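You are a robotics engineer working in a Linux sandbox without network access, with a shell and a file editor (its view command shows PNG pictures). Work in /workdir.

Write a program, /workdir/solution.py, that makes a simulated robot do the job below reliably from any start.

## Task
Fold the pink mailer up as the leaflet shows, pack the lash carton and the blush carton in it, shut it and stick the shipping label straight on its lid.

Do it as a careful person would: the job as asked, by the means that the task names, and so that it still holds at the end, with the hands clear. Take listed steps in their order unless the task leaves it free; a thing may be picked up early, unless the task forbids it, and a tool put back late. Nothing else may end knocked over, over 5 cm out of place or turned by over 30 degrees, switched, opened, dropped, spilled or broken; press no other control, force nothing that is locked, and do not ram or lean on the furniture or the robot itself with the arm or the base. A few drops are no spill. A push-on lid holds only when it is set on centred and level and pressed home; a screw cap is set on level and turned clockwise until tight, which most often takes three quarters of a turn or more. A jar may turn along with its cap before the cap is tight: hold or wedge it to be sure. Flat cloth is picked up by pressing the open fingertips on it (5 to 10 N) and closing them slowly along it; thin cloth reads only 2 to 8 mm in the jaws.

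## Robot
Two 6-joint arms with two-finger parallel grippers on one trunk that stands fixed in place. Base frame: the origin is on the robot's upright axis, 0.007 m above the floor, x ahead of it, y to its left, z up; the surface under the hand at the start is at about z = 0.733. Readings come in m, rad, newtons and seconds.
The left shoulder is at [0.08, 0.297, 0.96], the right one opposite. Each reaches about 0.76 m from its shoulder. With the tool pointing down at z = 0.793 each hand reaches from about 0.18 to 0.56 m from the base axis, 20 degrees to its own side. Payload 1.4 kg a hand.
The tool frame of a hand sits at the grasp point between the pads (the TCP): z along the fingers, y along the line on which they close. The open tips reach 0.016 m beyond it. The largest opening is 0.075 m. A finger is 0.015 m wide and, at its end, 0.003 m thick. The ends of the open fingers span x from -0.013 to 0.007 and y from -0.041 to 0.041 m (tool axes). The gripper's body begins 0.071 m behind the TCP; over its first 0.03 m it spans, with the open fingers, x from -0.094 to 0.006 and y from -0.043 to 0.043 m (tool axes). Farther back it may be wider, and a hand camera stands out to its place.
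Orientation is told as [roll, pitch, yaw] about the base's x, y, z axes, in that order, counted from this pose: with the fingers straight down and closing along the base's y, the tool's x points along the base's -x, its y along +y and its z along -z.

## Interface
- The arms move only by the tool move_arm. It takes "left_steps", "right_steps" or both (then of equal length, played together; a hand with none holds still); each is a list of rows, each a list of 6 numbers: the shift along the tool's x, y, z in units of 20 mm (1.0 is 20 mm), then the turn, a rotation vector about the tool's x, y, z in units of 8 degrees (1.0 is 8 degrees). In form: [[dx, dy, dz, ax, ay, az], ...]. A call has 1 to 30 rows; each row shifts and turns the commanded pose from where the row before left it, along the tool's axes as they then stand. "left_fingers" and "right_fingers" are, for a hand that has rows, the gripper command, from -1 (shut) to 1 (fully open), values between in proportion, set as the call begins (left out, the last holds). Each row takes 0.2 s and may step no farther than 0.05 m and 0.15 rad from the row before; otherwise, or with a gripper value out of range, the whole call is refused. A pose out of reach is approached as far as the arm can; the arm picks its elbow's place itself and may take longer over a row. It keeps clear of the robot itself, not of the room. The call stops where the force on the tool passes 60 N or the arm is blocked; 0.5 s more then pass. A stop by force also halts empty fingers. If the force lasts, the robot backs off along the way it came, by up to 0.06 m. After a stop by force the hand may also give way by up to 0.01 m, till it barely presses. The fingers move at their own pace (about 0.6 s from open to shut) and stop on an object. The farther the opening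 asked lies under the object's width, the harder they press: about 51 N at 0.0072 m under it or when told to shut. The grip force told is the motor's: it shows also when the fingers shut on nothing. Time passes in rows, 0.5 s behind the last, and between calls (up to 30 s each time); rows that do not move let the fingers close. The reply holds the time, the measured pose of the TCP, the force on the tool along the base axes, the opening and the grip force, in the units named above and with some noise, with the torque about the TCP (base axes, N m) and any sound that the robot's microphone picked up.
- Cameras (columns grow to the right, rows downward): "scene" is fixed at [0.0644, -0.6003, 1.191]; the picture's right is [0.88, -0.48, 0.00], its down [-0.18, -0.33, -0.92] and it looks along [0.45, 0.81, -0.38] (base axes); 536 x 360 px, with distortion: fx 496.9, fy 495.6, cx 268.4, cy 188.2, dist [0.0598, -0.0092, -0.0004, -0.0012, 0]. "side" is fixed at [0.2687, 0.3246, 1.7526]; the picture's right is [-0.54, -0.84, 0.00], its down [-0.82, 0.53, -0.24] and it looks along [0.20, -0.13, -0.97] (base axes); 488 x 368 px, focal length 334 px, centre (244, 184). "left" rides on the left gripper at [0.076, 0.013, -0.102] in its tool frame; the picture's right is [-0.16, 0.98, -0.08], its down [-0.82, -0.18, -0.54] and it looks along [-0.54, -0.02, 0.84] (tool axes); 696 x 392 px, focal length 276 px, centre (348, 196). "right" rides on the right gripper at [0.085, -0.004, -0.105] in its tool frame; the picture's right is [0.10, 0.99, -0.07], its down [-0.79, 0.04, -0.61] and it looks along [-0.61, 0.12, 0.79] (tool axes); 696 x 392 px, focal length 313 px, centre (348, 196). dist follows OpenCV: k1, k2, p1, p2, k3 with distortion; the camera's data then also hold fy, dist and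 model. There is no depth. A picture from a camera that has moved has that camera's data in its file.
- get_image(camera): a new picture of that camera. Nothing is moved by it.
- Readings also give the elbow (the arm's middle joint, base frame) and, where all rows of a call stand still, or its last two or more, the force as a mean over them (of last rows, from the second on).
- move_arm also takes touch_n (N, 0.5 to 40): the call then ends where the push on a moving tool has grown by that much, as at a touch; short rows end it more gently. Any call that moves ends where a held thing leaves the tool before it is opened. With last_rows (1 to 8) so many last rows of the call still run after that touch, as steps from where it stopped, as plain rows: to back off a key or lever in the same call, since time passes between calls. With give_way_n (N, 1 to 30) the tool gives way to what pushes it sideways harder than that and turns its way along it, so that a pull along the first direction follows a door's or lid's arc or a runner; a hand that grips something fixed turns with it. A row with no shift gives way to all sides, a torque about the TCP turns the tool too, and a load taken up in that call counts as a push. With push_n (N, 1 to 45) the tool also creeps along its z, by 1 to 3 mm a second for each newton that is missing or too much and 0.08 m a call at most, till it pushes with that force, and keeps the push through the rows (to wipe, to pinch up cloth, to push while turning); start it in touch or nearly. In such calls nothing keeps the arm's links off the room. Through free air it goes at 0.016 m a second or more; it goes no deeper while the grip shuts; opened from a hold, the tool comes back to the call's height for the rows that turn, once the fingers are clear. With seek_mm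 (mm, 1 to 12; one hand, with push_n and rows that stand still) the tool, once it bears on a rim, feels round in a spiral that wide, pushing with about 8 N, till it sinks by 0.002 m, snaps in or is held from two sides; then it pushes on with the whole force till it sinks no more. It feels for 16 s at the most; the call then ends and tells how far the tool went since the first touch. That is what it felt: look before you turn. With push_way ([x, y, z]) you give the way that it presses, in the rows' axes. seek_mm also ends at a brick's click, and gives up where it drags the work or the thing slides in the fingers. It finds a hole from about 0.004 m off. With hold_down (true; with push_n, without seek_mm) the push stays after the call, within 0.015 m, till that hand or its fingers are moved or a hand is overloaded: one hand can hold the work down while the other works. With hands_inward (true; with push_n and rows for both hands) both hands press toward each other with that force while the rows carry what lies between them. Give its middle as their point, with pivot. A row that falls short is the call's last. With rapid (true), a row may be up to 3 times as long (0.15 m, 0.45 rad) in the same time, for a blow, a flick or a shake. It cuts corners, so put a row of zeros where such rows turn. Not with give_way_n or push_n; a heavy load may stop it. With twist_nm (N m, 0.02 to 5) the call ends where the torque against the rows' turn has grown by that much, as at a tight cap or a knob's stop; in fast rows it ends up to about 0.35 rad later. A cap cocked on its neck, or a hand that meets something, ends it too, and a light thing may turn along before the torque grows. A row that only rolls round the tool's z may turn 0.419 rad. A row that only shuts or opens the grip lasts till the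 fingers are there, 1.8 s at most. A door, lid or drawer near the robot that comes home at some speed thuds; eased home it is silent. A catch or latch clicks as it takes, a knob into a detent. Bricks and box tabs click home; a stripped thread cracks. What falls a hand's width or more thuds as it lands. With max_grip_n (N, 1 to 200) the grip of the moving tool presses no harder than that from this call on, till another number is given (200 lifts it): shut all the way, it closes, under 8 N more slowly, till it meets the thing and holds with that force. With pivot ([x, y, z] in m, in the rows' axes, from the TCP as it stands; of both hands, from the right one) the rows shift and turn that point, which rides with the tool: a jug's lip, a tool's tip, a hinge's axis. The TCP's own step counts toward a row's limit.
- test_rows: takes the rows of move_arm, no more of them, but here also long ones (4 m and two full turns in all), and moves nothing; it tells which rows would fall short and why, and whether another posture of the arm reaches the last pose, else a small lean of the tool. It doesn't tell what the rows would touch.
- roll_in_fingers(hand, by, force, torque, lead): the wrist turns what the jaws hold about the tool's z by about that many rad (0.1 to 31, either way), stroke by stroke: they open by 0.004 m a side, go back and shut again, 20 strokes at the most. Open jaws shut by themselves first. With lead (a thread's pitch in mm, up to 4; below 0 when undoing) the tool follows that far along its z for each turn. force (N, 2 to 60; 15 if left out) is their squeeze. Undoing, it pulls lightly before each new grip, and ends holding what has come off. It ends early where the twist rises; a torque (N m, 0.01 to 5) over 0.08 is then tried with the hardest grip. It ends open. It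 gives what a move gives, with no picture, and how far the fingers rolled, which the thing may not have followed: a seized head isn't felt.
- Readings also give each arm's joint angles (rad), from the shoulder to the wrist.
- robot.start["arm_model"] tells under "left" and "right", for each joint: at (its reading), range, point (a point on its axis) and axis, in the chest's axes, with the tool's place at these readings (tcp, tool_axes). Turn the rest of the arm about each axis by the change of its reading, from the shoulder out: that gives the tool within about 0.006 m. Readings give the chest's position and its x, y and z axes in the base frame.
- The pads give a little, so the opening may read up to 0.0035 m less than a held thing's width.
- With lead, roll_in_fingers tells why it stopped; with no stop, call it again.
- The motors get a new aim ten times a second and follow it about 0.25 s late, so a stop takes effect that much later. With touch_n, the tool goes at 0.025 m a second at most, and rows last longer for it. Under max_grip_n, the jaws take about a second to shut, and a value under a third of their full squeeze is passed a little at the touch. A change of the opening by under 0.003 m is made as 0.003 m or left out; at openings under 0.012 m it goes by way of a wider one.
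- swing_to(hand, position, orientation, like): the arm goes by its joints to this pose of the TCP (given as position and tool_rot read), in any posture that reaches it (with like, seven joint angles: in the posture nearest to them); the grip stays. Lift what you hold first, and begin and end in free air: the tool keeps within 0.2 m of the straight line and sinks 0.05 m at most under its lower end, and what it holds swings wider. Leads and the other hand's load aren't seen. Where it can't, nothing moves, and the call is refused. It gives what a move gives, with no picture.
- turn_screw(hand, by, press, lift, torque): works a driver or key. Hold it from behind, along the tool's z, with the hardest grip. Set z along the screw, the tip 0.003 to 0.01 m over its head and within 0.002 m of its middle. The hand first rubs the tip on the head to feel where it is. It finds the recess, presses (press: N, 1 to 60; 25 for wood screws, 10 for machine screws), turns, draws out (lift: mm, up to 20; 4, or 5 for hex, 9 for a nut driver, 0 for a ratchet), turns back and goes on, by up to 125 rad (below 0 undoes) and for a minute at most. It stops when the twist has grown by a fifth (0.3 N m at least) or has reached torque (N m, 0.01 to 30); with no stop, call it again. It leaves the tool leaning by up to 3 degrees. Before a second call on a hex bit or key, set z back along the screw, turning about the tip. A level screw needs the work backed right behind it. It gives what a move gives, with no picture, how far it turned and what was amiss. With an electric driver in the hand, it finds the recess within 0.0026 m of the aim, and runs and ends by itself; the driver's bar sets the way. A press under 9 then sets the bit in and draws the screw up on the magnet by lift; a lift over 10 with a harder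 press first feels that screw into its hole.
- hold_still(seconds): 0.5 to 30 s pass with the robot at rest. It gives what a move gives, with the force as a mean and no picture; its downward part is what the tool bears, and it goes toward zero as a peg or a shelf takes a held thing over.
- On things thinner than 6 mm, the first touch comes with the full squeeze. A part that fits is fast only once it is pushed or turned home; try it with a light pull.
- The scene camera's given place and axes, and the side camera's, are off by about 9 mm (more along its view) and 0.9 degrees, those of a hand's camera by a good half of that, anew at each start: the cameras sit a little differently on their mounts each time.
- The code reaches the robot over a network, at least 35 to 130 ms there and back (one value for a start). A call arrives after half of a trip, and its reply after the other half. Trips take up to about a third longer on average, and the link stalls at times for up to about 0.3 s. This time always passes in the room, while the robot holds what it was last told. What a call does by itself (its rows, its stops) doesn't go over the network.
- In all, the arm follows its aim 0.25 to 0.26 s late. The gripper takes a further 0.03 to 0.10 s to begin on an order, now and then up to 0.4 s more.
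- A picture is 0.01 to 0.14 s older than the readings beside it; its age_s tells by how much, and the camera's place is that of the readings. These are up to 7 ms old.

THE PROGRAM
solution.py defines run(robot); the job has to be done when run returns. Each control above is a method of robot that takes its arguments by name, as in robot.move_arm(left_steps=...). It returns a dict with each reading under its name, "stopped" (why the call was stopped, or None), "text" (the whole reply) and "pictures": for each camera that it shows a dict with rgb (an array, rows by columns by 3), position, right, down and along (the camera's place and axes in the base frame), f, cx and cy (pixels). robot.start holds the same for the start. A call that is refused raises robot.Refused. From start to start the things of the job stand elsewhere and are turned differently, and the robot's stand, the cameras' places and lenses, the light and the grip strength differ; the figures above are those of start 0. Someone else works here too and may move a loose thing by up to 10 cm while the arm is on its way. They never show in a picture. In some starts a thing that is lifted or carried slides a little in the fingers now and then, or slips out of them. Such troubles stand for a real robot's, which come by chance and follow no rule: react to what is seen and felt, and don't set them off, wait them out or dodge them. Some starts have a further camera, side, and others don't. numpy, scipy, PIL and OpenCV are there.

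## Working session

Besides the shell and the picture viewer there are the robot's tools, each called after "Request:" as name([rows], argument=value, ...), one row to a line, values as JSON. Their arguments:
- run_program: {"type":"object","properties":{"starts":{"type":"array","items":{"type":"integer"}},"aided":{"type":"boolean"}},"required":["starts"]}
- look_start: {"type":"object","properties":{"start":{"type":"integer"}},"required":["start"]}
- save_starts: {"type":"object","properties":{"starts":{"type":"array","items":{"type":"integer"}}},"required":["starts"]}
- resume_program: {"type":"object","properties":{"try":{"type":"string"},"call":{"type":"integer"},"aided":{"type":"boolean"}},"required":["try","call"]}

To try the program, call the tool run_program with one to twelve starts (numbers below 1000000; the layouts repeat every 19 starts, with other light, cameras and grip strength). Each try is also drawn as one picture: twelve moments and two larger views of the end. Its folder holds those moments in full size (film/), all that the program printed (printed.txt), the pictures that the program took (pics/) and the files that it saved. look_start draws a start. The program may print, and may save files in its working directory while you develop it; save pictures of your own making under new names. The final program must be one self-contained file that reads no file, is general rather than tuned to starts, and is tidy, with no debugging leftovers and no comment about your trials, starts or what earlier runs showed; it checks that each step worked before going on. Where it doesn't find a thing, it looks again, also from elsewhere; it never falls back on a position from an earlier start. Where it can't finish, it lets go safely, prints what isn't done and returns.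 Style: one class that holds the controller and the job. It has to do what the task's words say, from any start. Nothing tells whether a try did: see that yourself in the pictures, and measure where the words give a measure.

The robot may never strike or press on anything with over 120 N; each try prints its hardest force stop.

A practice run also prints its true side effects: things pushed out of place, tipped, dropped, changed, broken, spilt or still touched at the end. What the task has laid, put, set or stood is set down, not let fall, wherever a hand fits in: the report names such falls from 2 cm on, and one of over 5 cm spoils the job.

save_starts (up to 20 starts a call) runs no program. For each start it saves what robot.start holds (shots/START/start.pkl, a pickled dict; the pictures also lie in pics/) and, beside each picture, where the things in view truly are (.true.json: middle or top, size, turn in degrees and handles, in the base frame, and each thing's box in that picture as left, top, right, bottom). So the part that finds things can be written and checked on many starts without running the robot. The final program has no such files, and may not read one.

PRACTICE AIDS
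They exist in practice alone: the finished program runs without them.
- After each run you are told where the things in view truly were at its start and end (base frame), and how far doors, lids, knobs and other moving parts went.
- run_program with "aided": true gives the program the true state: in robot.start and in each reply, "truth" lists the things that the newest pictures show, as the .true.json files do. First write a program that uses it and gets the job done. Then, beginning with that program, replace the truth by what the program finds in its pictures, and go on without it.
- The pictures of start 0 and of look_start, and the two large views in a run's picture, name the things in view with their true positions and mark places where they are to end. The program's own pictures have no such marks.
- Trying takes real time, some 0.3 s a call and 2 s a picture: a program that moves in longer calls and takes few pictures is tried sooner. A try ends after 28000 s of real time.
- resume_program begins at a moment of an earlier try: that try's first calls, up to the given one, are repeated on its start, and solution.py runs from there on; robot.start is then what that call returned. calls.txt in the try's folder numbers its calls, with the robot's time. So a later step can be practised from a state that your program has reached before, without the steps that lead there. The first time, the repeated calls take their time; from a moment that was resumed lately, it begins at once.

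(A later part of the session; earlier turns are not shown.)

View /workdir/v/a.png

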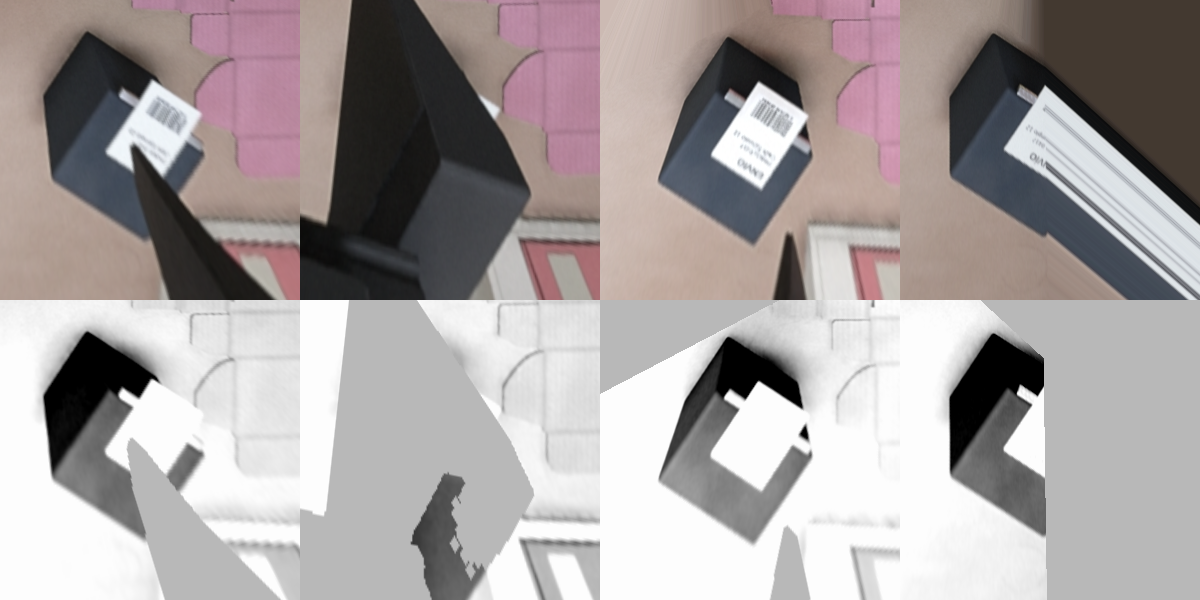

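```bash
cd /workdir && cat t43.py | head -30; ls -d runs/08[2-9]* runs/09* | tr '\n' ' '; du -sh runs; df -h . | tail -1
```

```text
from lib import *
import glob,time,mont
def tp(j,v,n):
    t=v['T'][n]; return j.gauge@level_pose(*np.array(t['centre'])*1e3,t['yaw']*DEG)
ims=[]
for run in sorted(glob.glob('runs/086_*')):
    j,V,L=replay(run); j.colours={}; j.unhidden={}; t0=time.time()
    H={h:[v for v in V if v['name']==h] for h in SIDE}
    S={h:H[h][:-4]+[H[h][-3]] for h in SIDE}
    for h in SIDE: j.learn_colours(S[h]); j.finger_ends(h,S[h][:7]); ims.append(np.uint8(np.dstack([j.unhidden[h]*255]*3)))
    j.find_table(S['left']+S['right']); s=f'{run[-3:]} {j.corner[:2,3].round()}'
    for w in H['right'][-12:]:
        m=j.spot_label(w)
        if m is not None: d=invert(tp(j,w,'shipping label'))@m; s+=f' | {d[:2,3].round()} {yaw_of(d)/DEG:.0f}'.replace('.','').replace('  ',' ').replace('-0','0')
        else: s+=' | -'
    print(s,round(time.time()-t0,1))
mont.mont('v/a.png',8,200,ims)
runs/082_start1 runs/082_start10 runs/082_start11 runs/082_start5 runs/083_start10 runs/084_start5 runs/085_start10 runs/086_start101 runs/086_start103 runs/086_start107 runs/086_start112 runs/086_start113 runs/086_start96 runs/086_start97 runs/086_start98 runs/087_start107 runs/087_start19 runs/088_start107 runs/088_start19 runs/089_start107 runs/089_start21 runs/090_start22 runs/090_start26 runs/091_start22 runs/092_start22 runs/092_start28 1.8G	runs
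/dev/vda        252G  3.3G   78G   5% /
```

```bash
cd /workdir && python3 - <<'E'
p='src/c_see.py'; s=open(p).read()
old=s[s.index("        light = (self.hues(view)[2].clip(-1, 0.1) + 0.2)"):s.index("    def look_from")]
new='''        red, blue, light = self.hues(view)
        white = np.clip(8 * (blue - red - 0.03), 0, 1) * (light > -0.15) * (red < 0.06)
        image = (white - np.clip(-4 * (light + 0.1), 0, 1)) * self.unhidden[view["name"]]
        image, seen = self.top_view(view, np.float32(image), self.table + FEEDER_HEIGHT)
        x, y, yaw, contrast = match_shape((image * seen)[:150, :160], LABEL * 0.9, FEEDER_TOP, range(-168, -10, 4))
        frame = level_pose(x, y, self.table + FEEDER_HEIGHT, yaw); self.dbg = contrast
        steep = unit(view["eye"][:3, 3] - frame[:3, 3])[2] > 0.5
        return self.trace_label([view], frame) if contrast > 0.75 and steep else None

    def pointing(self, hand, target, distance):
        """A path point from which the hand's camera sees a place just beyond the open fingertips."""
        heading = np.arctan2(target[1] - 300 * SIDE[hand], target[0] - 60) / DEG
        rots = {lean: aimed(slant(lean, heading), -slant(90, heading)) for lean in range(-10, 61, 7)}
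        points = {lean: spot(BASE, target - rot @ [15 - 0.5 * distance, 0, distance], rot) for lean, rot in rots.items()}
        return points[max(points, key=lambda lean: self.ease(hand, points[lean]) - abs(lean - 4) / 3)]

'''
s=s.replace(old,new); open(p,'w').write(s)
p='src/a_head.py'; s=open(p).read()
s=s.replace("def match_shape(image, inner, outer=None):","def match_shape(image, inner, outer, turns=range(0, 360, 4)):").replace('''"""Finds a polygon in a top view that is high inside it and low around it: x, y, yaw and the mean contrast."""''','''"""Finds where a top view is high in one polygon and low in and around another: x, y, yaw and the mean contrast."""''').replace("for yaw in np.arange(0, 360, 4) * DEG:","for yaw in np.array(turns) * DEG:").replace("(inner, inner if outer is None else outer)","(inner, outer)").replace("FEEDER_HEIGHT = 75\n","FEEDER_HEIGHT = 75\nFEEDER_TOP = ((-35, 5), (35, 5), (35, 65), (-35, 65))\n")
open(p,'w').write(s)
p='src/c_calib.py'; s=open(p).read(); s=s.replace("match_shape(pink, OUTLINE)","match_shape(pink, OUTLINE, OUTLINE)"); open(p,'w').write(s)
E
./b.sh 99; cat > t63.py <<'E'
from lib import *
import glob
def tp(j,v,n):
    t=v['T'][n]; return j.gauge@level_pose(*np.array(t['centre'])*1e3,t['yaw']*DEG)
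def show(run,j,W):
    s=run[-8:]
    for w in W:
        m=j.spot_label(w)
        if m is not None: d=invert(tp(j,w,'shipping label'))@m; s+=f' | {j.dbg*100:.0f}{d[:2,3].round()} {yaw_of(d)/DEG:.0f}'.replace('.','').replace('  ',' ').replace('-0','0')
        else: s+=f' | ({j.dbg*100:.0f})'
    print(s)
for run in sorted(glob.glob('runs/086_*'))+['runs/087_start19','runs/089_start21','runs/090_start22','runs/090_start26']:
    j,V,L=replay(run); j.colours={}; j.unhidden={}
    H=[v for v in V if v['name']=='right']
    j.learn_colours(H[:7]); j.reading=H[0]['reading']; j.box=V[-1]['box'] if 0 else pickle.load(open(glob.glob(run+'/state_*cal.pkl')[0],'rb'))[2]['box']; j.learn_colours(H[:7]); j.finger_ends('right',H[:7]); show(run,j,H[:12])
import t61
j=t61.job('092_start28'); v=j.calibrate(); j.gauge=j.box@invert(true_box(j.robot.T)); j.look_round(v); show('28',j,[dict(w,T=j.robot.T) for w in v['right']])
E
python3 t63.py
```

```text
start101 | (91) | (86) | (136) | (100) | (113) | (104) | (93) | 171[ 2 0] 1 | (104) | (113) | 184[ 2 0] 0 | 186[2 1] 1
start103 | (152) | (63) | (93) | (74) | (89) | (146) | (75) | 114[ -6 -10] 0 | 147[ -1 -13] 1 | 185[-1 -9] 1 | 138[ -9 -10] 0 | 122[ 0 -5] 1
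start107 | 143[ 0 -1] 0 | (70) | (106) | (79) | (74) | (116) | (86) | 135[ 1 -11] 0 | 179[3 4] 0 | 185[-2 3] 0 | 180[1 3] 0 | 169[1 4] 0
start112 | 173[-2 0] 0 | (56) | (110) | (84) | (97) | (138) | 100[ 89 -369] 101 | (109) | (108) | 179[ 3 -1] 0 | 186[0 1] 0 | 178[-1 1] 0
start113 | 146[2 3] 0 | (68) | (109) | (67) | (80) | (88) | (71) | (75) | (68) | (81) | (74) | (76)
_start96 | (108) | (55) | (139) | (94) | (129) | (83) | (115) | 176[ 2 -6] 1 | 184[ 4 -6] 0 | 178[ 0 -2] 0 | 184[ 3 -2] 0 | 171[ 1 -3] 0
_start97 | 187[-2 1] 0 | (95) | (109) | (113) | 105[ 12 -12] 90 | (108) | (61) | (116) | (102) | 190[ 2 -1] 0 | 194[0 0] 0 | 171[2 0] -1
_start98 | (100) | (42) | (72) | (73) | (72) | (103) | (112) | (114) | 126[ 7 -2] 0 | 142[ 3 -1] 0 | 145[ 3 0] 0 | 133[ 3 0] 0
_start19 | 188[ 3 0] -1 | (60) | (74) | (88) | (99) | (135) | (65) | 184[ 3 -5] -1 | (92) | 183[ 1 -3] 0 | 182[ 1 -2] 0 | (64)
_start21 | 178[-2 1] 0 | 78[-1 3] 0 | (89) | 148[-1 1] 0 | 145[0 1] 0 | 148[-2 0] 0 | (35) | 194[2 2] 0 | (79) | 188[-1 0] 0 | 189[-1 1] 0 | (71)
_start22 | 179[-2 2] 0 | 104[-1 1] 0 | (119) | (91) | (103) | (181) | (146) | 176[1 1] 0 | 171[ 1 -1] 0 | 171[-1 0] 1 | 176[-1 1] 1 | (75)
_start26 | 185[1 2] 0 | (74) | (103) | (107) | 127[1 1] 0 | (158) | (77) | 179[ 2 -2] 0 | (92) | 176[ 1 -1] 0 | 183[ 0 0] 0 | (74)
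28 | (74) | (71) | 180[-20  8] 0 | 189[-16  6] 1 | 171[-14  9] 0 | (140) | (74) | 156[3 3] -1 | (79)
```

```bash
cd /workdir && python3 - <<'E'
p='src/c_calib.py'; s=open(p).read()
s=s.replace("""        self.middle = np.clip(self.box[1, 3], -100, 100)
""","""        self.middle = np.clip(self.box[1, 3], -100, 100)
        for hand in SIDE:
            for view in views[hand]:
                view["eye"] = true_tool(hand, view["joints"], self.errors[hand]) @ self.mount[hand]
""")
open(p,'w').write(s)
p='src/c_see.py'; s=open(p).read(); s=s.replace("contrast > 0.75","contrast > 1.1").replace("; self.dbg = contrast",""); open(p,'w').write(s)
E
./b.sh 99; python3 t60.py 086_start113 right 7:13 v/a.png
```

```text
(no output)
```

View /workdir/v/a.png

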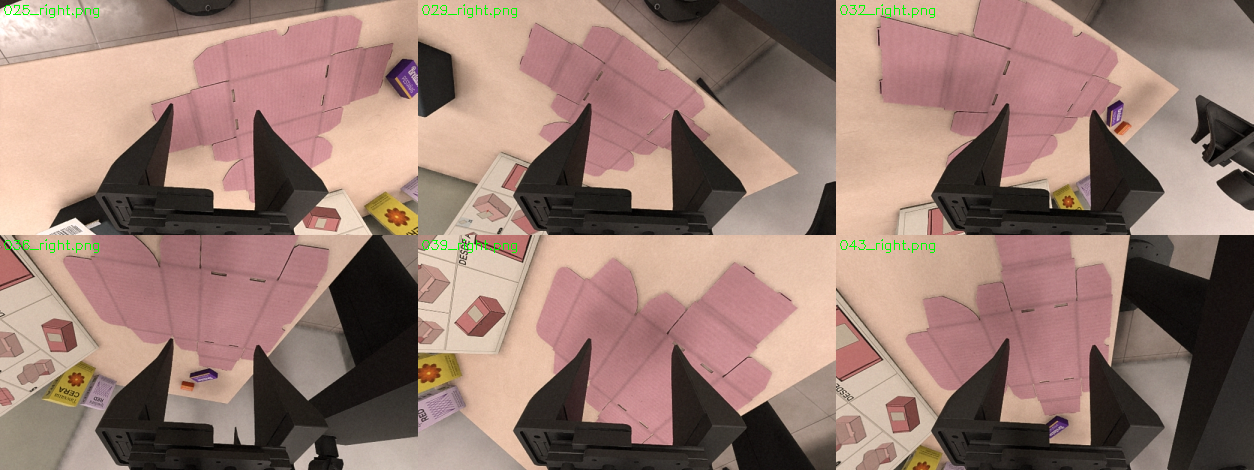

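Request:
run_program(starts=[28,22], aided=true)

```text
start 28: the program ran to its end; ended at 211 s after 163 calls; force stops 0; side effects: order box right front ear is still touched; order box right back ear is still touched; picture: runs/093_start28/film.png
truly, at the start (base frame, m): pink mailer middle [0.439, 0.037, 0.74], turned -90.0 degrees; lash carton middle [0.579, 0.375, 0.748], turned 176.0 degrees; pink mailer inside top [0.443, 0.037, 0.742], turned -90.0 degrees; blush carton middle [0.627, 0.262, 0.748], turned -131.0 degrees; shipping label middle [0.562, -0.211, 0.814], turned -124.0 degrees; pink mailer right front ear middle [0.353, -0.083, 0.74], turned to -0.0 degrees (shut 90.0, open 0.0); pink mailer left front ear middle [0.353, 0.157, 0.74], turned to -0.0 degrees (shut 90.0, open 0.0); pink mailer front wall middle [0.352, 0.037, 0.74], turned to 0.0 degrees (shut 90.0, open 0.0); pink mailer left inner wall middle [0.439, 0.236, 0.74], turned to 0.0 degrees (shut 90.0, open 0.0); pink mailer left wall top middle [0.439, 0.202, 0.74], turned to 0.0 degrees (shut 90.0, open 0.0); pink mailer left outer wall middle [0.439, 0.167, 0.74], turned to -0.0 degrees (shut 90.0, open 0.0); pink mailer right outer wall middle [0.44, -0.093, 0.74], turned to -0.0 degrees (shut 90.0, open 0.0); pink mailer right wall top middle [0.44, -0.128, 0.74], turned to 0.0 degrees (shut 90.0, open 0.0); pink mailer right inner wall middle [0.44, -0.162, 0.74], turned to 0.0 degrees (shut 90.0, open 0.0); pink mailer left back ear middle [0.526, 0.157, 0.74], turned to 0.0 degrees (shut 90.0, open 0.0); pink mailer right back ear middle [0.526, -0.083, 0.74], turned to 0.0 degrees (shut 90.0, open 0.0)
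truly, at the end (base frame, m): pink mailer middle [0.471, 0.288, 0.741], turned -110.0 degrees; lash carton middle [0.408, 0.477, 0.748], turned -152.0 degrees; pink mailer inside top [0.475, 0.286, 0.742], turned -110.0 degrees; blush carton middle [0.56, 0.536, 0.748], turned -74.0 degrees; shipping label middle [0.534, -0.231, 0.814], turned -104.0 degrees; pink mailer right back ear middle [0.475, 0.161, 0.771], turned to 25.7 degrees (shut 90.0, open 0.0); pink mailer right front ear middle [0.366, 0.198, 0.768], turned to -0.6 degrees (shut 90.0, open 0.0); pink mailer right wall top middle [0.416, 0.132, 0.741], turned to 0.4 degrees (shut 90.0, open 0.0); pink mailer right outer wall middle [0.428, 0.165, 0.741], turned to 0.0 degrees (shut 90.0, open 0.0); pink mailer right inner wall middle [0.405, 0.1, 0.741], turned to -0.1 degrees (shut 90.0, open 0.0); pink mailer right lid wing middle [0.518, 0.154, 0.849], turned to -0.0 degrees (shut 90.0, open 0.0); pink mailer front wall middle [0.406, 0.311, 0.769], turned to 64.8 degrees (shut 90.0, open 0.0); pink mailer back wall middle [0.525, 0.269, 0.772], turned to 89.5 degrees (shut 90.0, open 0.0); pink mailer lid middle [0.554, 0.258, 0.849], turned to -33.8 degrees (shut 90.0, open 0.0); pink mailer tuck flap middle [0.598, 0.242, 0.917], turned to -0.0 degrees (shut 90.0, open 0.0); pink mailer left front ear middle [0.452, 0.421, 0.771], turned to 15.2 degrees (shut 90.0, open 0.0)
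truly, parts that move: pink mailer right front ear turns from 90 (shut) to 0 (open) degrees: -0 at the start, -0.9 to 0.2 on the way, -0.6 at the end; pink mailer left front ear turns from 90 (shut) to 0 (open) degrees: -0 at the start, -0 to 42.6 on the way, 15.2 at the end; pink mailer front wall turns from 90 (shut) to 0 (open) degrees: 0 at the start, 0 to 124.7 on the way, 64.8 at the end; pink mailer left inner wall turns from 90 (shut) to 0 (open) degrees: 0 at the start, 0 to 1.4 on the way, 0.8 at the end; pink mailer left wall top turns from 90 (shut) to 0 (open) degrees: 0 at the start, 0 to 2.3 on the way, 0.6 at the end; pink mailer left outer wall turns from 90 (shut) to 0 (open) degrees: -0 at the start, -6.2 to 0.9 on the way, 0 at the end; pink mailer right outer wall turns from 90 (shut) to 0 (open) degrees: -0 at the start, -1.2 to 1.2 on the way, 0 at the end; pink mailer right wall top turns from 90 (shut) to 0 (open) degrees: 0 at the start, 0 to 0.6 on the way, 0.4 at the end

start 22: the program ran to its end; ended at 234 s after 190 calls; force stops 0; side effects: order box front is still touched; picture: runs/093_start22/film.png
truly, at the start (base frame, m): pink mailer middle [0.447, 0.092, 0.732], turned -61.0 degrees; lash carton middle [0.367, 0.349, 0.739], turned -21.0 degrees; pink mailer inside top [0.45, 0.093, 0.733], turned -61.0 degrees; blush carton middle [0.655, 0.348, 0.739], turned 36.0 degrees; shipping label middle [0.482, -0.341, 0.805], turned -98.0 degrees; pink mailer left inner wall middle [0.352, 0.266, 0.732], turned to 0.0 degrees (shut 90.0, open 0.0); pink mailer left wall top middle [0.368, 0.236, 0.732], turned to 0.0 degrees (shut 90.0, open 0.0); pink mailer left outer wall middle [0.385, 0.206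, 0.732], turned to -0.0 degrees (shut 90.0, open 0.0); pink mailer left front ear middle [0.313, 0.155, 0.732], turned to -0.0 degrees (shut 90.0, open 0.0); pink mailer left back ear middle [0.466, 0.238, 0.732], turned to 0.0 degrees (shut 90.0, open 0.0); pink mailer front wall middle [0.37, 0.05, 0.732], turned to 0.0 degrees (shut 90.0, open 0.0); pink mailer right front ear middle [0.428, -0.055, 0.732], turned to -0.0 degrees (shut 90.0, open 0.0); pink mailer left lid wing middle [0.548, 0.272, 0.732], turned to 0.0 degrees (shut 90.0, open 0.0); pink mailer back wall middle [0.524, 0.134, 0.732], turned to -0.0 degrees (shut 90.0, open 0.0); pink mailer right outer wall middle [0.509, -0.023, 0.732], turned to -0.0 degrees (shut 90.0, open 0.0); pink mailer right wall top middle [0.526, -0.053, 0.732], turned to 0.0 degrees (shut 90.0, open 0.0)
truly, at the end (base frame, m): pink mailer middle [0.425, 0.063, 0.732], turned -91.0 degrees; lash carton middle [0.343, 0.399, 0.739], turned 19.0 degrees; pink mailer inside top [0.429, 0.063, 0.733], turned -91.0 degrees; blush carton middle [0.655, 0.348, 0.739], turned 36.0 degrees; shipping label middle [0.482, -0.341, 0.805], turned -98.0 degrees; pink mailer right inner wall middle [0.423, -0.046, 0.801], turned to 49.0 degrees (shut 90.0, open 0.0); pink mailer front wall middle [0.368, 0.065, 0.763], turned to 87.9 degrees (shut 90.0, open 0.0); pink mailer left front ear middle [0.378, 0.183, 0.762], turned to 18.0 degrees (shut 90.0, open 0.0); pink mailer right wall top middle [0.422, -0.074, 0.784], turned to 54.0 degrees (shut 90.0, open 0.0); pink mailer right front ear middle [0.39, -0.033, 0.763], turned to 84.9 degrees (shut 90.0, open 0.0); pink mailer right outer wall middle [0.423, -0.055, 0.756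], turned to 50.4 degrees (shut 90.0, open 0.0); pink mailer right back ear middle [0.457, -0.035, 0.764], turned to 85.0 degrees (shut 90.0, open 0.0); pink mailer left outer wall middle [0.428, 0.193, 0.732], turned to 0.7 degrees (shut 90.0, open 0.0); pink mailer right lid wing middle [0.517, -0.049, 0.839], turned to 0.0 degrees (shut 90.0, open 0.0); pink mailer back wall middle [0.484, 0.062, 0.763], turned to 85.8 degrees (shut 90.0, open 0.0); pink mailer left wall top middle [0.429, 0.228, 0.733], turned to 0.7 degrees (shut 90.0, open 0.0)
truly, parts that move: pink mailer left inner wall turns from 90 (shut) to 0 (open) degrees: 0 at the start, 0 to 1.4 on the way, 0.9 at the end; pink mailer left wall top turns from 90 (shut) to 0 (open) degrees: 0 at the start, 0 to 2.2 on the way, 0.7 at the end; pink mailer left outer wall turns from 90 (shut) to 0 (open) degrees: -0 at the start, -7.2 to 1.9 on the way, 0.7 at the end; pink mailer left front ear turns from 90 (shut) to 0 (open) degrees: -0 at the start, -0 to 43.5 on the way, 18 at the end; pink mailer left back ear turns from 90 (shut) to 0 (open) degrees: 0 at the start, -76.6 to 42.1 on the way, -38.2 at the end; pink mailer front wall turns from 90 (shut) to 0 (open) degrees: 0 at the start, 0 to 125.3 on the way, 87.9 at the end; pink mailer right front ear turns from 90 (shut) to 0 (open) degrees: -0 at the start, -0.8 to 157.8 on the way, 84.9 at the end; pink mailer left lid wing turns from 90 (shut) to 0 (open) degrees: 0 at the start, 0 to 12.2 on the way, 5.9 at the end
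```

```bash
cd /workdir && grep -v "over\|\] grip\|\] in \|\] V \|before\|under" runs/093_start28/out.txt | tr -s ' ' | cut -c1-200 | sed -n '1,200p' | awk 'NR<14 || /==|seen|!|Error|at |hold|90|140/' | tail -42; echo; sed -n '/state.*back/,$p' runs/093_start22/out.txt | tr -s ' ' | cut -c1-200
```

```text
== state 30 cal
{'flat': [400.0, 56.0], 'right': [420.0, 150.0], 'left': [415.0, 30.0], 'walls': [425.0, 80.0]} [311.1 634.7]
[39 40.9] up l[ 1 -6 -14] F[ 0 -7 -0] w49.3 box[0 0 0] -0 
[41 45.1] down l[ 1 -4 0] F[-1 3 1] w49.3 box[0 0 0] -0 
[48 54.9] up l[ 1 -7 -10] F[ 1 6 -2] w47.5 box[0 0 0] -0 
[50 58.7] down l[ 3 -4 -3] F[ 1 -2 2] w47.5 box[0 0 0] -0 
 lash carton [402. 476. 748.] -152 0 blush carton [540. 494. 748.] -67 0 shipping label [ 553. -213. 814.] -124 0
[57 60.5] seen box[0 0 0] -0 
== state 57 room
[61 68.2] slid 33 to 10 l[13 20 1] F[2 7 4] w0.0 r[ 10 -10 2] F[ 2 -11 8] w0.0 box[20 13 1] -4 
[62 69.2] slid on l[ -5 -30 1] F[1 4 8] w0.0 r[ 9 -10 2] F[ 4 -13 8] w0.0 box[ 8 -9 1] 6 
[63 70.2] slid on l[ -8 -30 1] F[0 1 5] w0.0 r[ 7 -7 2] F[ 4 -10 7] w0.0 box[ 7 -9 1] 6 
[69 72.2] seen box[ 7 -9 1] 6 
[74 72.2] seen box[-0 0 1] 0 
== state 74 placed
[76 78.8] hold r[-3 -4 3] F[ 0 -1 28] w0.0 box[-0 0 0] 0 
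[89 100.3] hold r[-7 -6 4] F[ 1 -1 28] w0.0 box[0 2 0] 0 bw=30 lbe=42
[90 102.1] off l[-4 2 -8] F[-1 2 -3] w26.1 box[0 2 0] 0 bw=22 lbe=22
[95 102.1] seen box[0 2 0] 0 bw=22 lbe=22
== state 95 ajar
== state 109 front
[119 146.7] bend (140, -42, 0, 13) l[0 3 7] F[ 1 -4 15] w2.2 r[-4 1 5] F[-1 1 2] w2.1 box[0 4 2] -1 tilt1 bw=137 fw=60 lbe=-3 lfe=15 llw=10 l=-36
[131 165.9] seen box[0 3 0] -1 lbe=-41 llw=8 l=-34 rbe=-41
== state 131 back
[135 174.1] hold l[-22 -29 -29] F[ 2 -5 3] w0.0 box[92 66 1] -1 fw=50 lfe=15 rbe=-38
[140 174.1] seen box[92 66 1] -1 fw=50 lfe=15 rbe=-38
== state 140 rhold
[141 178.1] at r[ 4 11 23] F[3 9 6] w0.0 box[0 0 1] -0 bw=84 lfe=15 l=-34 rbe=-38 BENT{'r': 17}
[142 182.8] 90 r[-25 14 25] F[ 3 -1 2] w0.0 box[-67 -39 1] -8 bw=78 fw=50 lfe=15 l=-34 rbe=-25 BENT{'r': 6}
[143 184.6] 140 r[-8 18 22] F[ 2 -1 1] w0.0 box[-77 -34 6] -6 tilt3 bw=76 fw=50 lfe=15 l=-34 rbe=-25
[150 189.0] seen box[-73 -35 1] -12 fw=50 lfe=15 rbe=-29
[151 191.9] at r[-2 -2 0] F[-1 1 -0] w0.0 box[0 0 1] -0 bw=79 fw=50 lfe=15 l=-34 rbe=-29
[152 196.6] 90 r[-19 -1 8] F[ 7 -2 1] w0.0 box[-68 -27 1] -1 bw=90 fw=61 lfe=15 l=-34 rbe=16
[153 198.3] 140 r[-6 10 9] F[ 2 -1 1] w0.0 box[-87 -23 0] 3 bw=88 fw=61 lfe=15 l=-34
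[160 202.9] seen box[-87 -23 0] 3 bw=88 fw=61 lfe=15
[161 206.0] at r[-4 -5 -3] F[ 5 -7 2] w0.0 box[0 0 0] 0 bw=88 fw=61 lfe=15 l=-34
[162 210.5] 90 r[-19 1 7] F[ 8 -1 0] w0.0 box[-64 4 0] -9 bw=90 fw=65 lfe=15 l=-34 rbe=33
 ! 163 211.2 ['right hand out of reach, approached as far as the arm can: row 1 (row 1: the arm would meet the other arm; short by 0.008 m and 0.07 rad)']
send:519 <move:493 <fold_ear:1163 <<lambda>:1555 <until:1549 <<lambda>:1555 <<lambda>:1567 <experiment:1591 RuntimeError('a move fell short (out of reach)')

== state 120 back
[122 155.5] grip l[ 0 1 -1] F[-1 -1 -0] w2.2 box[0 1 0] -0 bw=88 fw=61 lbe=-40 lfe=18
[124 159.0] hold l[1 1 0] F[-1 -3 12] w2.2 box[ 2 -1 0] -0 bw=87 fw=90 lbe=-40 lfe=18 llw=6
[129 159.0] seen box[ 2 -1 0] -0 bw=87 fw=90 lbe=-40 lfe=18
== state 129 rhold
[130 163.1] at r[-3 -2 -4] F[ 2 -10 2] w0.0 box[0 0 0] 0 bw=87 fw=90 lfe=18 l=-31 rbe=-40 BENT{'r': 5}
[131 167.7] 90 r[-9 5 7] F[ 4 -2 1] w0.0 box[0 0 0] 0 bw=86 fw=90 lfe=18 rbe=106
[132 169.5] 140 r[-4 12 12] F[ 2 -1 -0] w0.0 box[0 0 0] 0 bw=81 fw=90 lfe=18 l=-31 rbe=164
[133 172.7] off r[-2 -2 2] F[-2 -0 -0] w0.0 box[0 0 0] 0 bw=81 fw=90 lfe=18 rbe=85
[139 173.9] seen box[0 0 0] 0 bw=81 fw=90 lfe=18 rbe=85
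[140 178.7] at r[ 1 -1 1] F[ 2 -1 2] w0.0 box[0 0 0] 0 bw=81 fw=90 lbe=-40 lfe=18 rbe=85
[141 181.3] 90 r[ -5 -10 -1] F[ 3 -5 3] w0.0 box[0 0 0] 0 bw=81 fw=90 lbe=-40 lfe=18 rbe=85 rfe=101
[142 183.1] 140 r[ 7 -6 -1] F[4 2 1] w0.0 box[0 0 0] 0 bw=81 fw=90 lbe=-40 lfe=18 rbe=85 rfe=158
[143 185.3] off r[ 0 -3 -4] F[0 1 0] w0.0 box[0 0 0] 0 bw=81 fw=90 lbe=-40 lfe=18 rbe=85 rfe=83
[149 186.5] seen box[0 0 0] 0 bw=81 fw=90 lbe=-40 lfe=18 rbe=85 rfe=83
[150 189.7] astride r[ 1 -2 -2] F[ 3 -4 1] w33.9 box[0 0 0] 0 bw=81 fw=90 lfe=18 l=-31 rbe=85 rfe=83
[152 194.8] pulled r[-6 2 6] F[-2 2 4] w4.8 box[1 0 1] -1 tilt2 bw=92 fw=91 lfe=18 l=-31 rbe=89 rfe=83
[158 196.2] seen box[1 0 0] -1 bw=89 fw=90 lbe=-40 lfe=18 rbe=85 rfe=83
== state 158 rears
[159 199.0] by r[-1 -3 -2] F[ 1 -0 2] w65.9 box[0 0 0] 0 bw=89 fw=90 lbe=-40 lfe=18 rbe=85 rfe=83
[160 201.6] lifted l[-1 -1 -6] F[-1 -0 -0] w2.9 box[ 4 -4 33] -2 tilt6 bw=87 fw=40 lbe=-38 lfe=18 rbe=85 rfe=83
[161 202.8] at r[ 0 -4 -2] F[ 1 -0 -1] w65.9 box[ 4 -4 33] -3 tilt6 bw=87 fw=40 lfe=18 rbe=85 rfe=83
[163 207.1] pinch r[-10 0 2] F[-4 3 -5] w2.2 l[3 2 0] F[ 2 -3 14] w2.2 box[ 6 -1 2] -2 tilt2 bw=86 fw=91 lbe=-38 lfe=18 rbe=85 rfe=85 riw=3 row=30 rwt=4
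[164 209.9] up r[ 7 2 -4] F[ 5 0 -4] w2.2 l[6 2 1] F[-1 -1 14] w2.2 box[8 0 5] -1 tilt3 bw=86 fw=92 lfe=18 l=-33 rbe=90 rfe=90 row=90 rwt=4
[166 213.6] off r[-1 -1 -5] F[-1 3 -1] w30.1 l[6 2 1] F[ 3 -1 15] w2.2 box[ 8 -1 1] -2 tilt1 bw=84 fw=89 lbe=-38 lfe=18 rbe=85 rfe=85 row=44
[171 213.6] seen box[ 8 -1 1] -2 tilt1 bw=84 fw=89 lbe=-38 lfe=18 rbe=85 rfe=85 row=44
== state 171 rlift
[172 215.4] under r[ 0 1 -1] F[1 1 2] w0.0 box[0 0 1] 0 tilt1 bw=84 fw=89 lbe=-38 lfe=18 rbe=85 rfe=85 row=44
[173 217.2] up r[-4 -3 1] F[ 3 -1 0] w0.0 box[-1 -0 0] 0 bw=84 fw=89 lfe=18 rbe=90 rfe=90 row=90 rwt=3
[174 218.4] open r[-11 -2 2] F[-1 2 1] w63.7 box[-1 -0 0] 0 bw=84 fw=89 lfe=18 rbe=90 rfe=90 riw=9 row=90 rwt=13
[175 219.5] 55 r[-4 -3 -2] F[ 2 -2 3] w63.7 box[-1 -0 0] 0 bw=84 fw=89 lfe=18 rbe=90 rfe=90 riw=14 row=90 rwt=41
[176 220.7] 105 r[ 1 -3 -1] F[-0 -1 4] w57.9 box[-1 -0 0] 0 bw=84 fw=89 lfe=18 rbe=89 rfe=89 riw=23 row=85 rwt=86
[177 221.7] 48 r[ 2 -5 -9] F[ 3 -2 3] w48.0 box[-1 -0 0] 0 bw=86 fw=89 lfe=18 rbe=90 rfe=90 riw=44 row=90 rwt=98
[178 222.9] 38 r[ 0 -11 -10] F[-1 -1 2] w38.1 box[-1 -0 0] 0 bw=86 fw=89 lbe=-38 lfe=18 rbe=90 rfe=90 riw=58 row=90 rwt=98
[179 224.2] 29 r[ -4 -14 -4] F[-0 -2 2] w29.4 box[-1 1 0] 1 bw=86 fw=89 lbe=-38 lfe=18 rbe=90 rfe=90 riw=63 row=90 rwt=98
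[180 225.4] soft r[-12 -16 -7] F[-1 -2 -2] w24.0 box[-2 2 0] 1 bw=86 fw=89 lbe=-38 lfe=18 rbe=89 rfe=89 riw=78 row=89 rwt=88
[181 227.0] pressed 14 r[-13 -13 2] F[ 1 -3 18] w22.1 box[-2 2 0] 1 bw=86 fw=88 lbe=-38 lfe=18 rbe=89 rfe=89 riw=85 row=89 rwt=82
[182 228.4] pressed 22 r[-13 -14 -3] F[-0 -1 24] w22.7 box[-2 2 0] 1 bw=86 fw=87 lbe=-38 lfe=18 rbe=89 rfe=89 riw=86 row=89 rwt=82
[183 229.8] pressed 30 r[-13 -15 -8] F[-2 0 26] w22.4 box[-2 2 0] 1 bw=86 fw=87 lbe=-38 lfe=18 rbe=89 rfe=89 riw=86 row=89 rwt=82
[190 233.3] seen box[-2 2 0] 1 bw=86 fw=88 lfe=18 rbe=85 rfe=85 riw=49 row=50 rwt=54
== state 190 rside
FAILED rside
```

```bash
cd /workdir; grep "\] grip" runs/093_start28/out.txt | tail -1; sed -n '/state 109/,/state 131/p' runs/093_start28/out.txt | tr -s ' ' | cut -c1-170 | tail -6
```

```text
[133 170.7] grip l[1 4 0] F[-1 0 1] w0.0 box[23 47 20] -2 tilt20 fw=40 lfe=15 rbe=-41
[120 147.8] bend (148, -50, 0, 26) l[1 3 6] F[ 3 -1 27] w2.2 r[-4 1 5] F[-1 -1 4] w2.1 box[0 4 2] -1 tilt1 bw=143 fw=60 lbe=-11 lfe=15 llw=10 l=-43
[121 157.4] held l[ 1 -3 -9] F[ 3 3 20] w2.2 r[-4 0 5] F[-1 1 3] w2.2 box[0 3 1] -1 fw=60 lbe=-78 lfe=15 llw=11 l=-65 rbe=-78
[122 159.4] bend (100, -26, 0.5, 0) l[-1 -4 1] F[ 1 -6 1] w2.1 r[-4 1 5] F[ 2 -1 4] w2.1 box[-1 4 2] -1 tilt1 bw=109 fw=60 lbe=-41 llw=11 l=-36 rbe=-41
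[123 160.8] off l[-4 2 0] F[ 4 -6 -2] w40.0 box[-1 3 1] -2 bw=91 fw=61 lbe=-41 llw=8 l=-34 rbe=-41
[131 165.9] seen box[0 3 0] -1 lbe=-41 llw=8 l=-34 rbe=-41
== state 131 back
```

View /workdir/runs/093_start22/film.png

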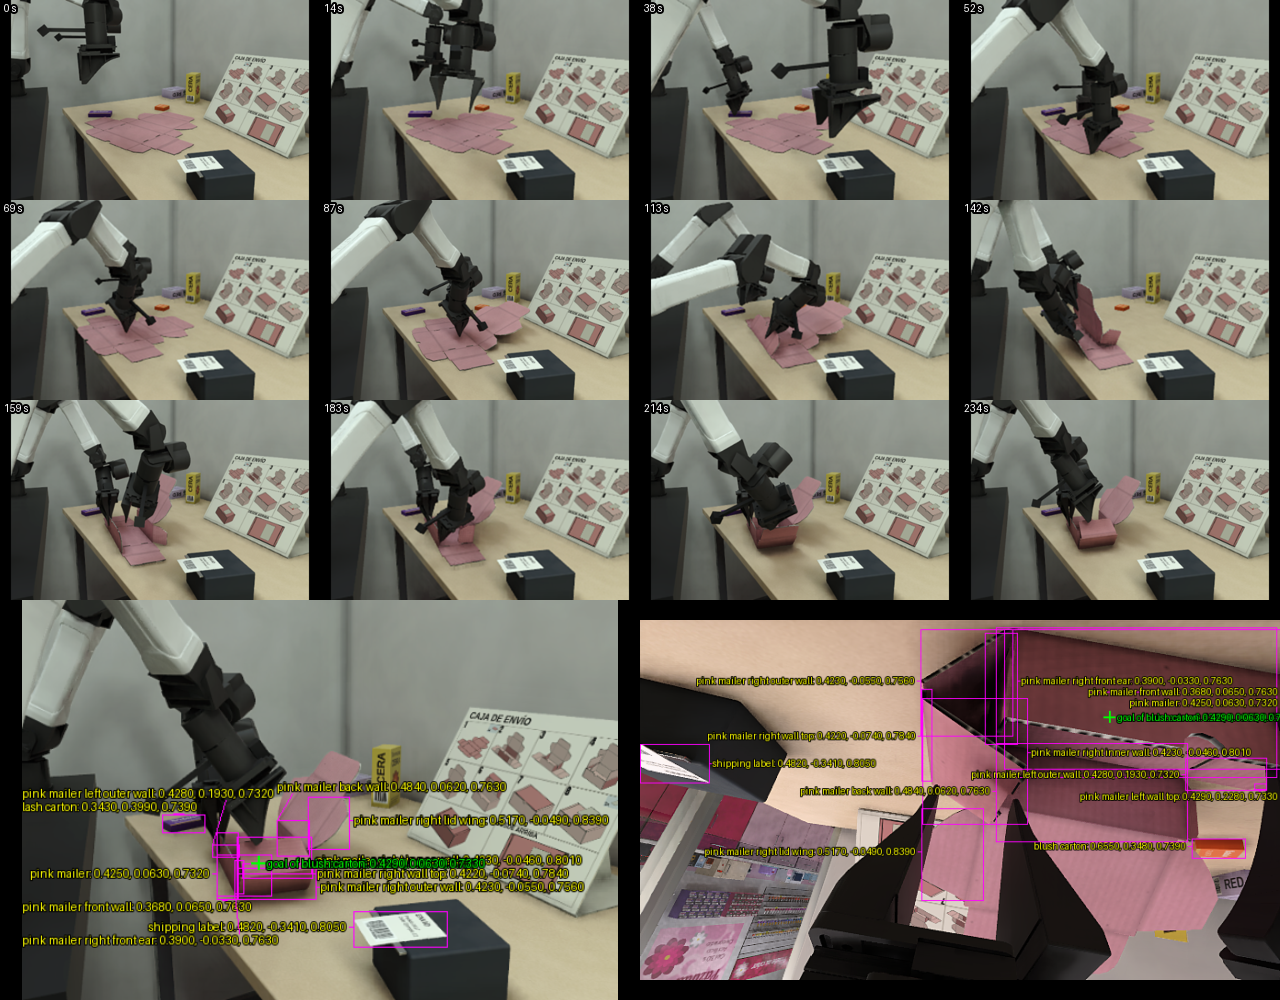

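```bash
cd /workdir && python3 - <<'E'
p='src/e_fold.py'; s=open(p).read()
s=s.replace("""        self.move(fingers={hand: 34}, speed=200, **{hand: [self.aside(hand), self.holding(hand, angle, lift=25, back=35), self.holding(hand, angle)]})
""","""        self.move(fingers={hand: 42}, speed=200, **{hand: [self.aside(hand), self.holding(hand, angle, back=66)]})
        self.move(**{hand: [self.holding(hand, angle)]})
""")
open(p,'w').write(s)
E
./b.sh; grep -h "soft\|pressed\|\] 29 " runs/07[0-4]*/out.txt | tr -s ' ' | cut -c1-170 | head -12; DROP=' F\[.*?\]| [lr](be|fe|lw)=-?\d+| l=-?\d+|\|.*|box\[.*?\] -?\d' W=400 python3 sw.py rlift '\] 29 |soft|pressed 14' n=9 k=1 muc=.3,.5,.75,1
```

```text
[100 172.7] soft r[92 1 21] F[ 5 -3 -0] w2.2 box[-4 -3 1] -2 bw=90 fw=88 llw=4 rbe=86 rwt=30
[102 175.6] soft r[90 -5 12] F[ 3 -3 -1] w9.2 box[-2 1 1] -0 bw=88 fw=86 llw=4 rbe=90 rfe=90 riw=110 row=90 rwt=70
[138 236.3] soft l[-95 -6 13] F[-1 -3 -2] w8.8 box[0 2 2] -1 tilt1 fw=89 lbe=90 lfe=90 liw=108 low=90 lwt=72 rbe=90 rfe=90 riw=100 row=90 rwt=80
.3 :: 29 r[-1 -9 1] w29.3 bw=86 fw=90 riw=54 row=90 rwt=103 ; soft r[0 -11 -2] w8.6 tilt1 bw=86 fw=91 riw=110 row=90 rwt=70 ; pressed 14 r[0 -9 -5] w9.0 bw=86 fw=90 riw=91 row=90 rwt=90
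.5 :: 29 r[1 -9 -2] w29.2 bw=83 fw=90 riw=74 row=89 rwt=87 ; soft r[0 -10 -4] w8.5 tilt1 bw=83 fw=91 riw=112 row=90 rwt=68 ; pressed 14 r[0 -9 -4] w9.0 bw=83 fw=90 riw=91 row=90 rwt=90
.75 :: 29 r[1 -9 -2] w29.2 bw=81 fw=90 riw=83 row=88 rwt=78 ; soft r[0 -10 -5] w8.5 tilt1 bw=81 fw=91 riw=114 row=90 rwt=66 ; pressed 14 r[0 -10 -5] w9.0 bw=83 fw=90 riw=91 row=90 rwt=90
1 :: 29 r[1 -9 -2] w29.2 bw=81 fw=90 riw=85 row=88 rwt=76 ; soft r[0 -10 -5] w8.5 tilt1 bw=81 fw=91 riw=115 row=90 rwt=66 ; pressed 14 r[0 -10 -5] w9.0 bw=82 fw=90 riw=91 row=90 rwt=89
```

```bash
cd /workdir && python3 - <<'E'
p='src/e_fold.py'; s=open(p).read()
s=s.replace("""        self.move(fingers={hand: 0}, squeeze=16, **{hand: [astride(20, 10, -1, 2, 0.7)] * 3}); status(self, "soft", hand)
""","""        for squeeze, z, pull in ((12, 24, 2), (12, 26, 3), (18, 26, 3), (28, 26, 3), (200, 26, 3)):
            self.move(fingers={hand: 0}, squeeze=squeeze, **{hand: [astride(z, 10, -pull, 2, 0.7)] * 4}); status(self, f"soft {squeeze}", hand)
            if self.opening(hand) < 13:
                break
""")
open(p,'w').write(s)
E
./b.sh 99
```

```text
(no output)
```

Request:
resume_program(try="093_start22", call=171, aided=true)

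```text
start 22: the program ran to its end; ended at 524 s after 253 calls; force stops 0; side effects: none; picture: runs/094_start22/film.png
truly, at the start (base frame, m): pink mailer middle [0.447, 0.092, 0.732], turned -61.0 degrees; lash carton middle [0.367, 0.349, 0.739], turned -21.0 degrees; pink mailer inside top [0.45, 0.093, 0.733], turned -61.0 degrees; blush carton middle [0.655, 0.348, 0.739], turned 36.0 degrees; shipping label middle [0.482, -0.341, 0.805], turned -98.0 degrees; pink mailer left inner wall middle [0.352, 0.266, 0.732], turned to 0.0 degrees (shut 90.0, open 0.0); pink mailer left wall top middle [0.368, 0.236, 0.732], turned to 0.0 degrees (shut 90.0, open 0.0); pink mailer left outer wall middle [0.385, 0.206, 0.732], turned to -0.0 degrees (shut 90.0, open 0.0); pink mailer left front ear middle [0.313, 0.155, 0.732], turned to -0.0 degrees (shut 90.0, open 0.0); pink mailer left back ear middle [0.466, 0.238, 0.732], turned to 0.0 degrees (shut 90.0, open 0.0); pink mailer front wall middle [0.37, 0.05, 0.732], turned to 0.0 degrees (shut 90.0, open 0.0); pink mailer right front ear middle [0.428, -0.055, 0.732], turned to -0.0 degrees (shut 90.0, open 0.0); pink mailer left lid wing middle [0.548, 0.272, 0.732], turned to 0.0 degrees (shut 90.0, open 0.0); pink mailer back wall middle [0.524, 0.134, 0.732], turned to -0.0 degrees (shut 90.0, open 0.0); pink mailer right outer wall middle [0.509, -0.023, 0.732], turned to -0.0 degrees (shut 90.0, open 0.0); pink mailer right wall top middle [0.526, -0.053, 0.732], turned to 0.0 degrees (shut 90.0, open 0.0)
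truly, at the end (base frame, m): pink mailer middle [0.443, 0.036, 0.732], turned -87.0 degrees; blush carton middle [0.434, 0.093, 0.742], turned -87.0 degrees; shipping label middle [0.482, -0.341, 0.805], turned -98.0 degrees; pink mailer right wall top middle [0.447, -0.059, 0.795], turned to 91.3 degrees (shut 90.0, open 0.0); pink mailer left wall top middle [0.438, 0.131, 0.795], turned to 91.4 degrees (shut 90.0, open 0.0); pink mailer right lid wing middle [0.445, -0.05, 0.781], turned to 93.3 degrees (shut 90.0, open 0.0); pink mailer left lid wing middle [0.436, 0.121, 0.781], turned to 93.5 degrees (shut 90.0, open 0.0); pink mailer right outer wall middle [0.448, -0.063, 0.763], turned to 89.6 degrees (shut 90.0, open 0.0); pink mailer left outer wall middle [0.438, 0.134, 0.763], turned to 89.6 degrees (shut 90.0, open 0.0); pink mailer right inner wall middle [0.447, -0.056, 0.764], turned to 88.0 degrees (shut 90.0, open 0.0); pink mailer left inner wall middle [0.438, 0.127, 0.764], turned to 88.0 degrees (shut 90.0, open 0.0); pink mailer lid middle [0.445, 0.036, 0.804], turned to 79.9 degrees (shut 90.0, open 0.0); label feeder middle [0.522, -0.346, 0.768], turned -98.0 degrees; pink mailer tuck flap middle [0.39, 0.033, 0.785], turned to 97.8 degrees (shut 90.0, open 0.0); pink mailer front wall middle [0.386, 0.033, 0.763], turned to 89.1 degrees (shut 90.0, open 0.0); pink mailer back wall middle [0.499, 0.039, 0.763], turned to 90.3 degrees (shut 90.0, open 0.0)
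truly, parts that move: pink mailer left inner wall turns from 90 (shut) to 0 (open) degrees: 0 at the start, 0 to 111.2 on the way, 88 at the end; pink mailer left wall top turns from 90 (shut) to 0 (open) degrees: 0 at the start, 0 to 98.9 on the way, 91.4 at the end; pink mailer left outer wall turns from 90 (shut) to 0 (open) degrees: -0 at the start, -7.2 to 90.4 on the way, 89.6 at the end; pink mailer left front ear turns from 90 (shut) to 0 (open) degrees: -0 at the start, -0 to 157.2 on the way, 89.5 at the end; pink mailer left back ear turns from 90 (shut) to 0 (open) degrees: 0 at the start, -76.6 to 172 on the way, 89.5 at the end; pink mailer front wall turns from 90 (shut) to 0 (open) degrees: 0 at the start, 0 to 125.3 on the way, 89.1 at the end; pink mailer right front ear turns from 90 (shut) to 0 (open) degrees: -0 at the start, -0.8 to 157.8 on the way, 89.5 at the end; pink mailer left lid wing turns from 90 (shut) to 0 (open) degrees: 0 at the start, 0 to 172 on the way, 93.5 at the end
```

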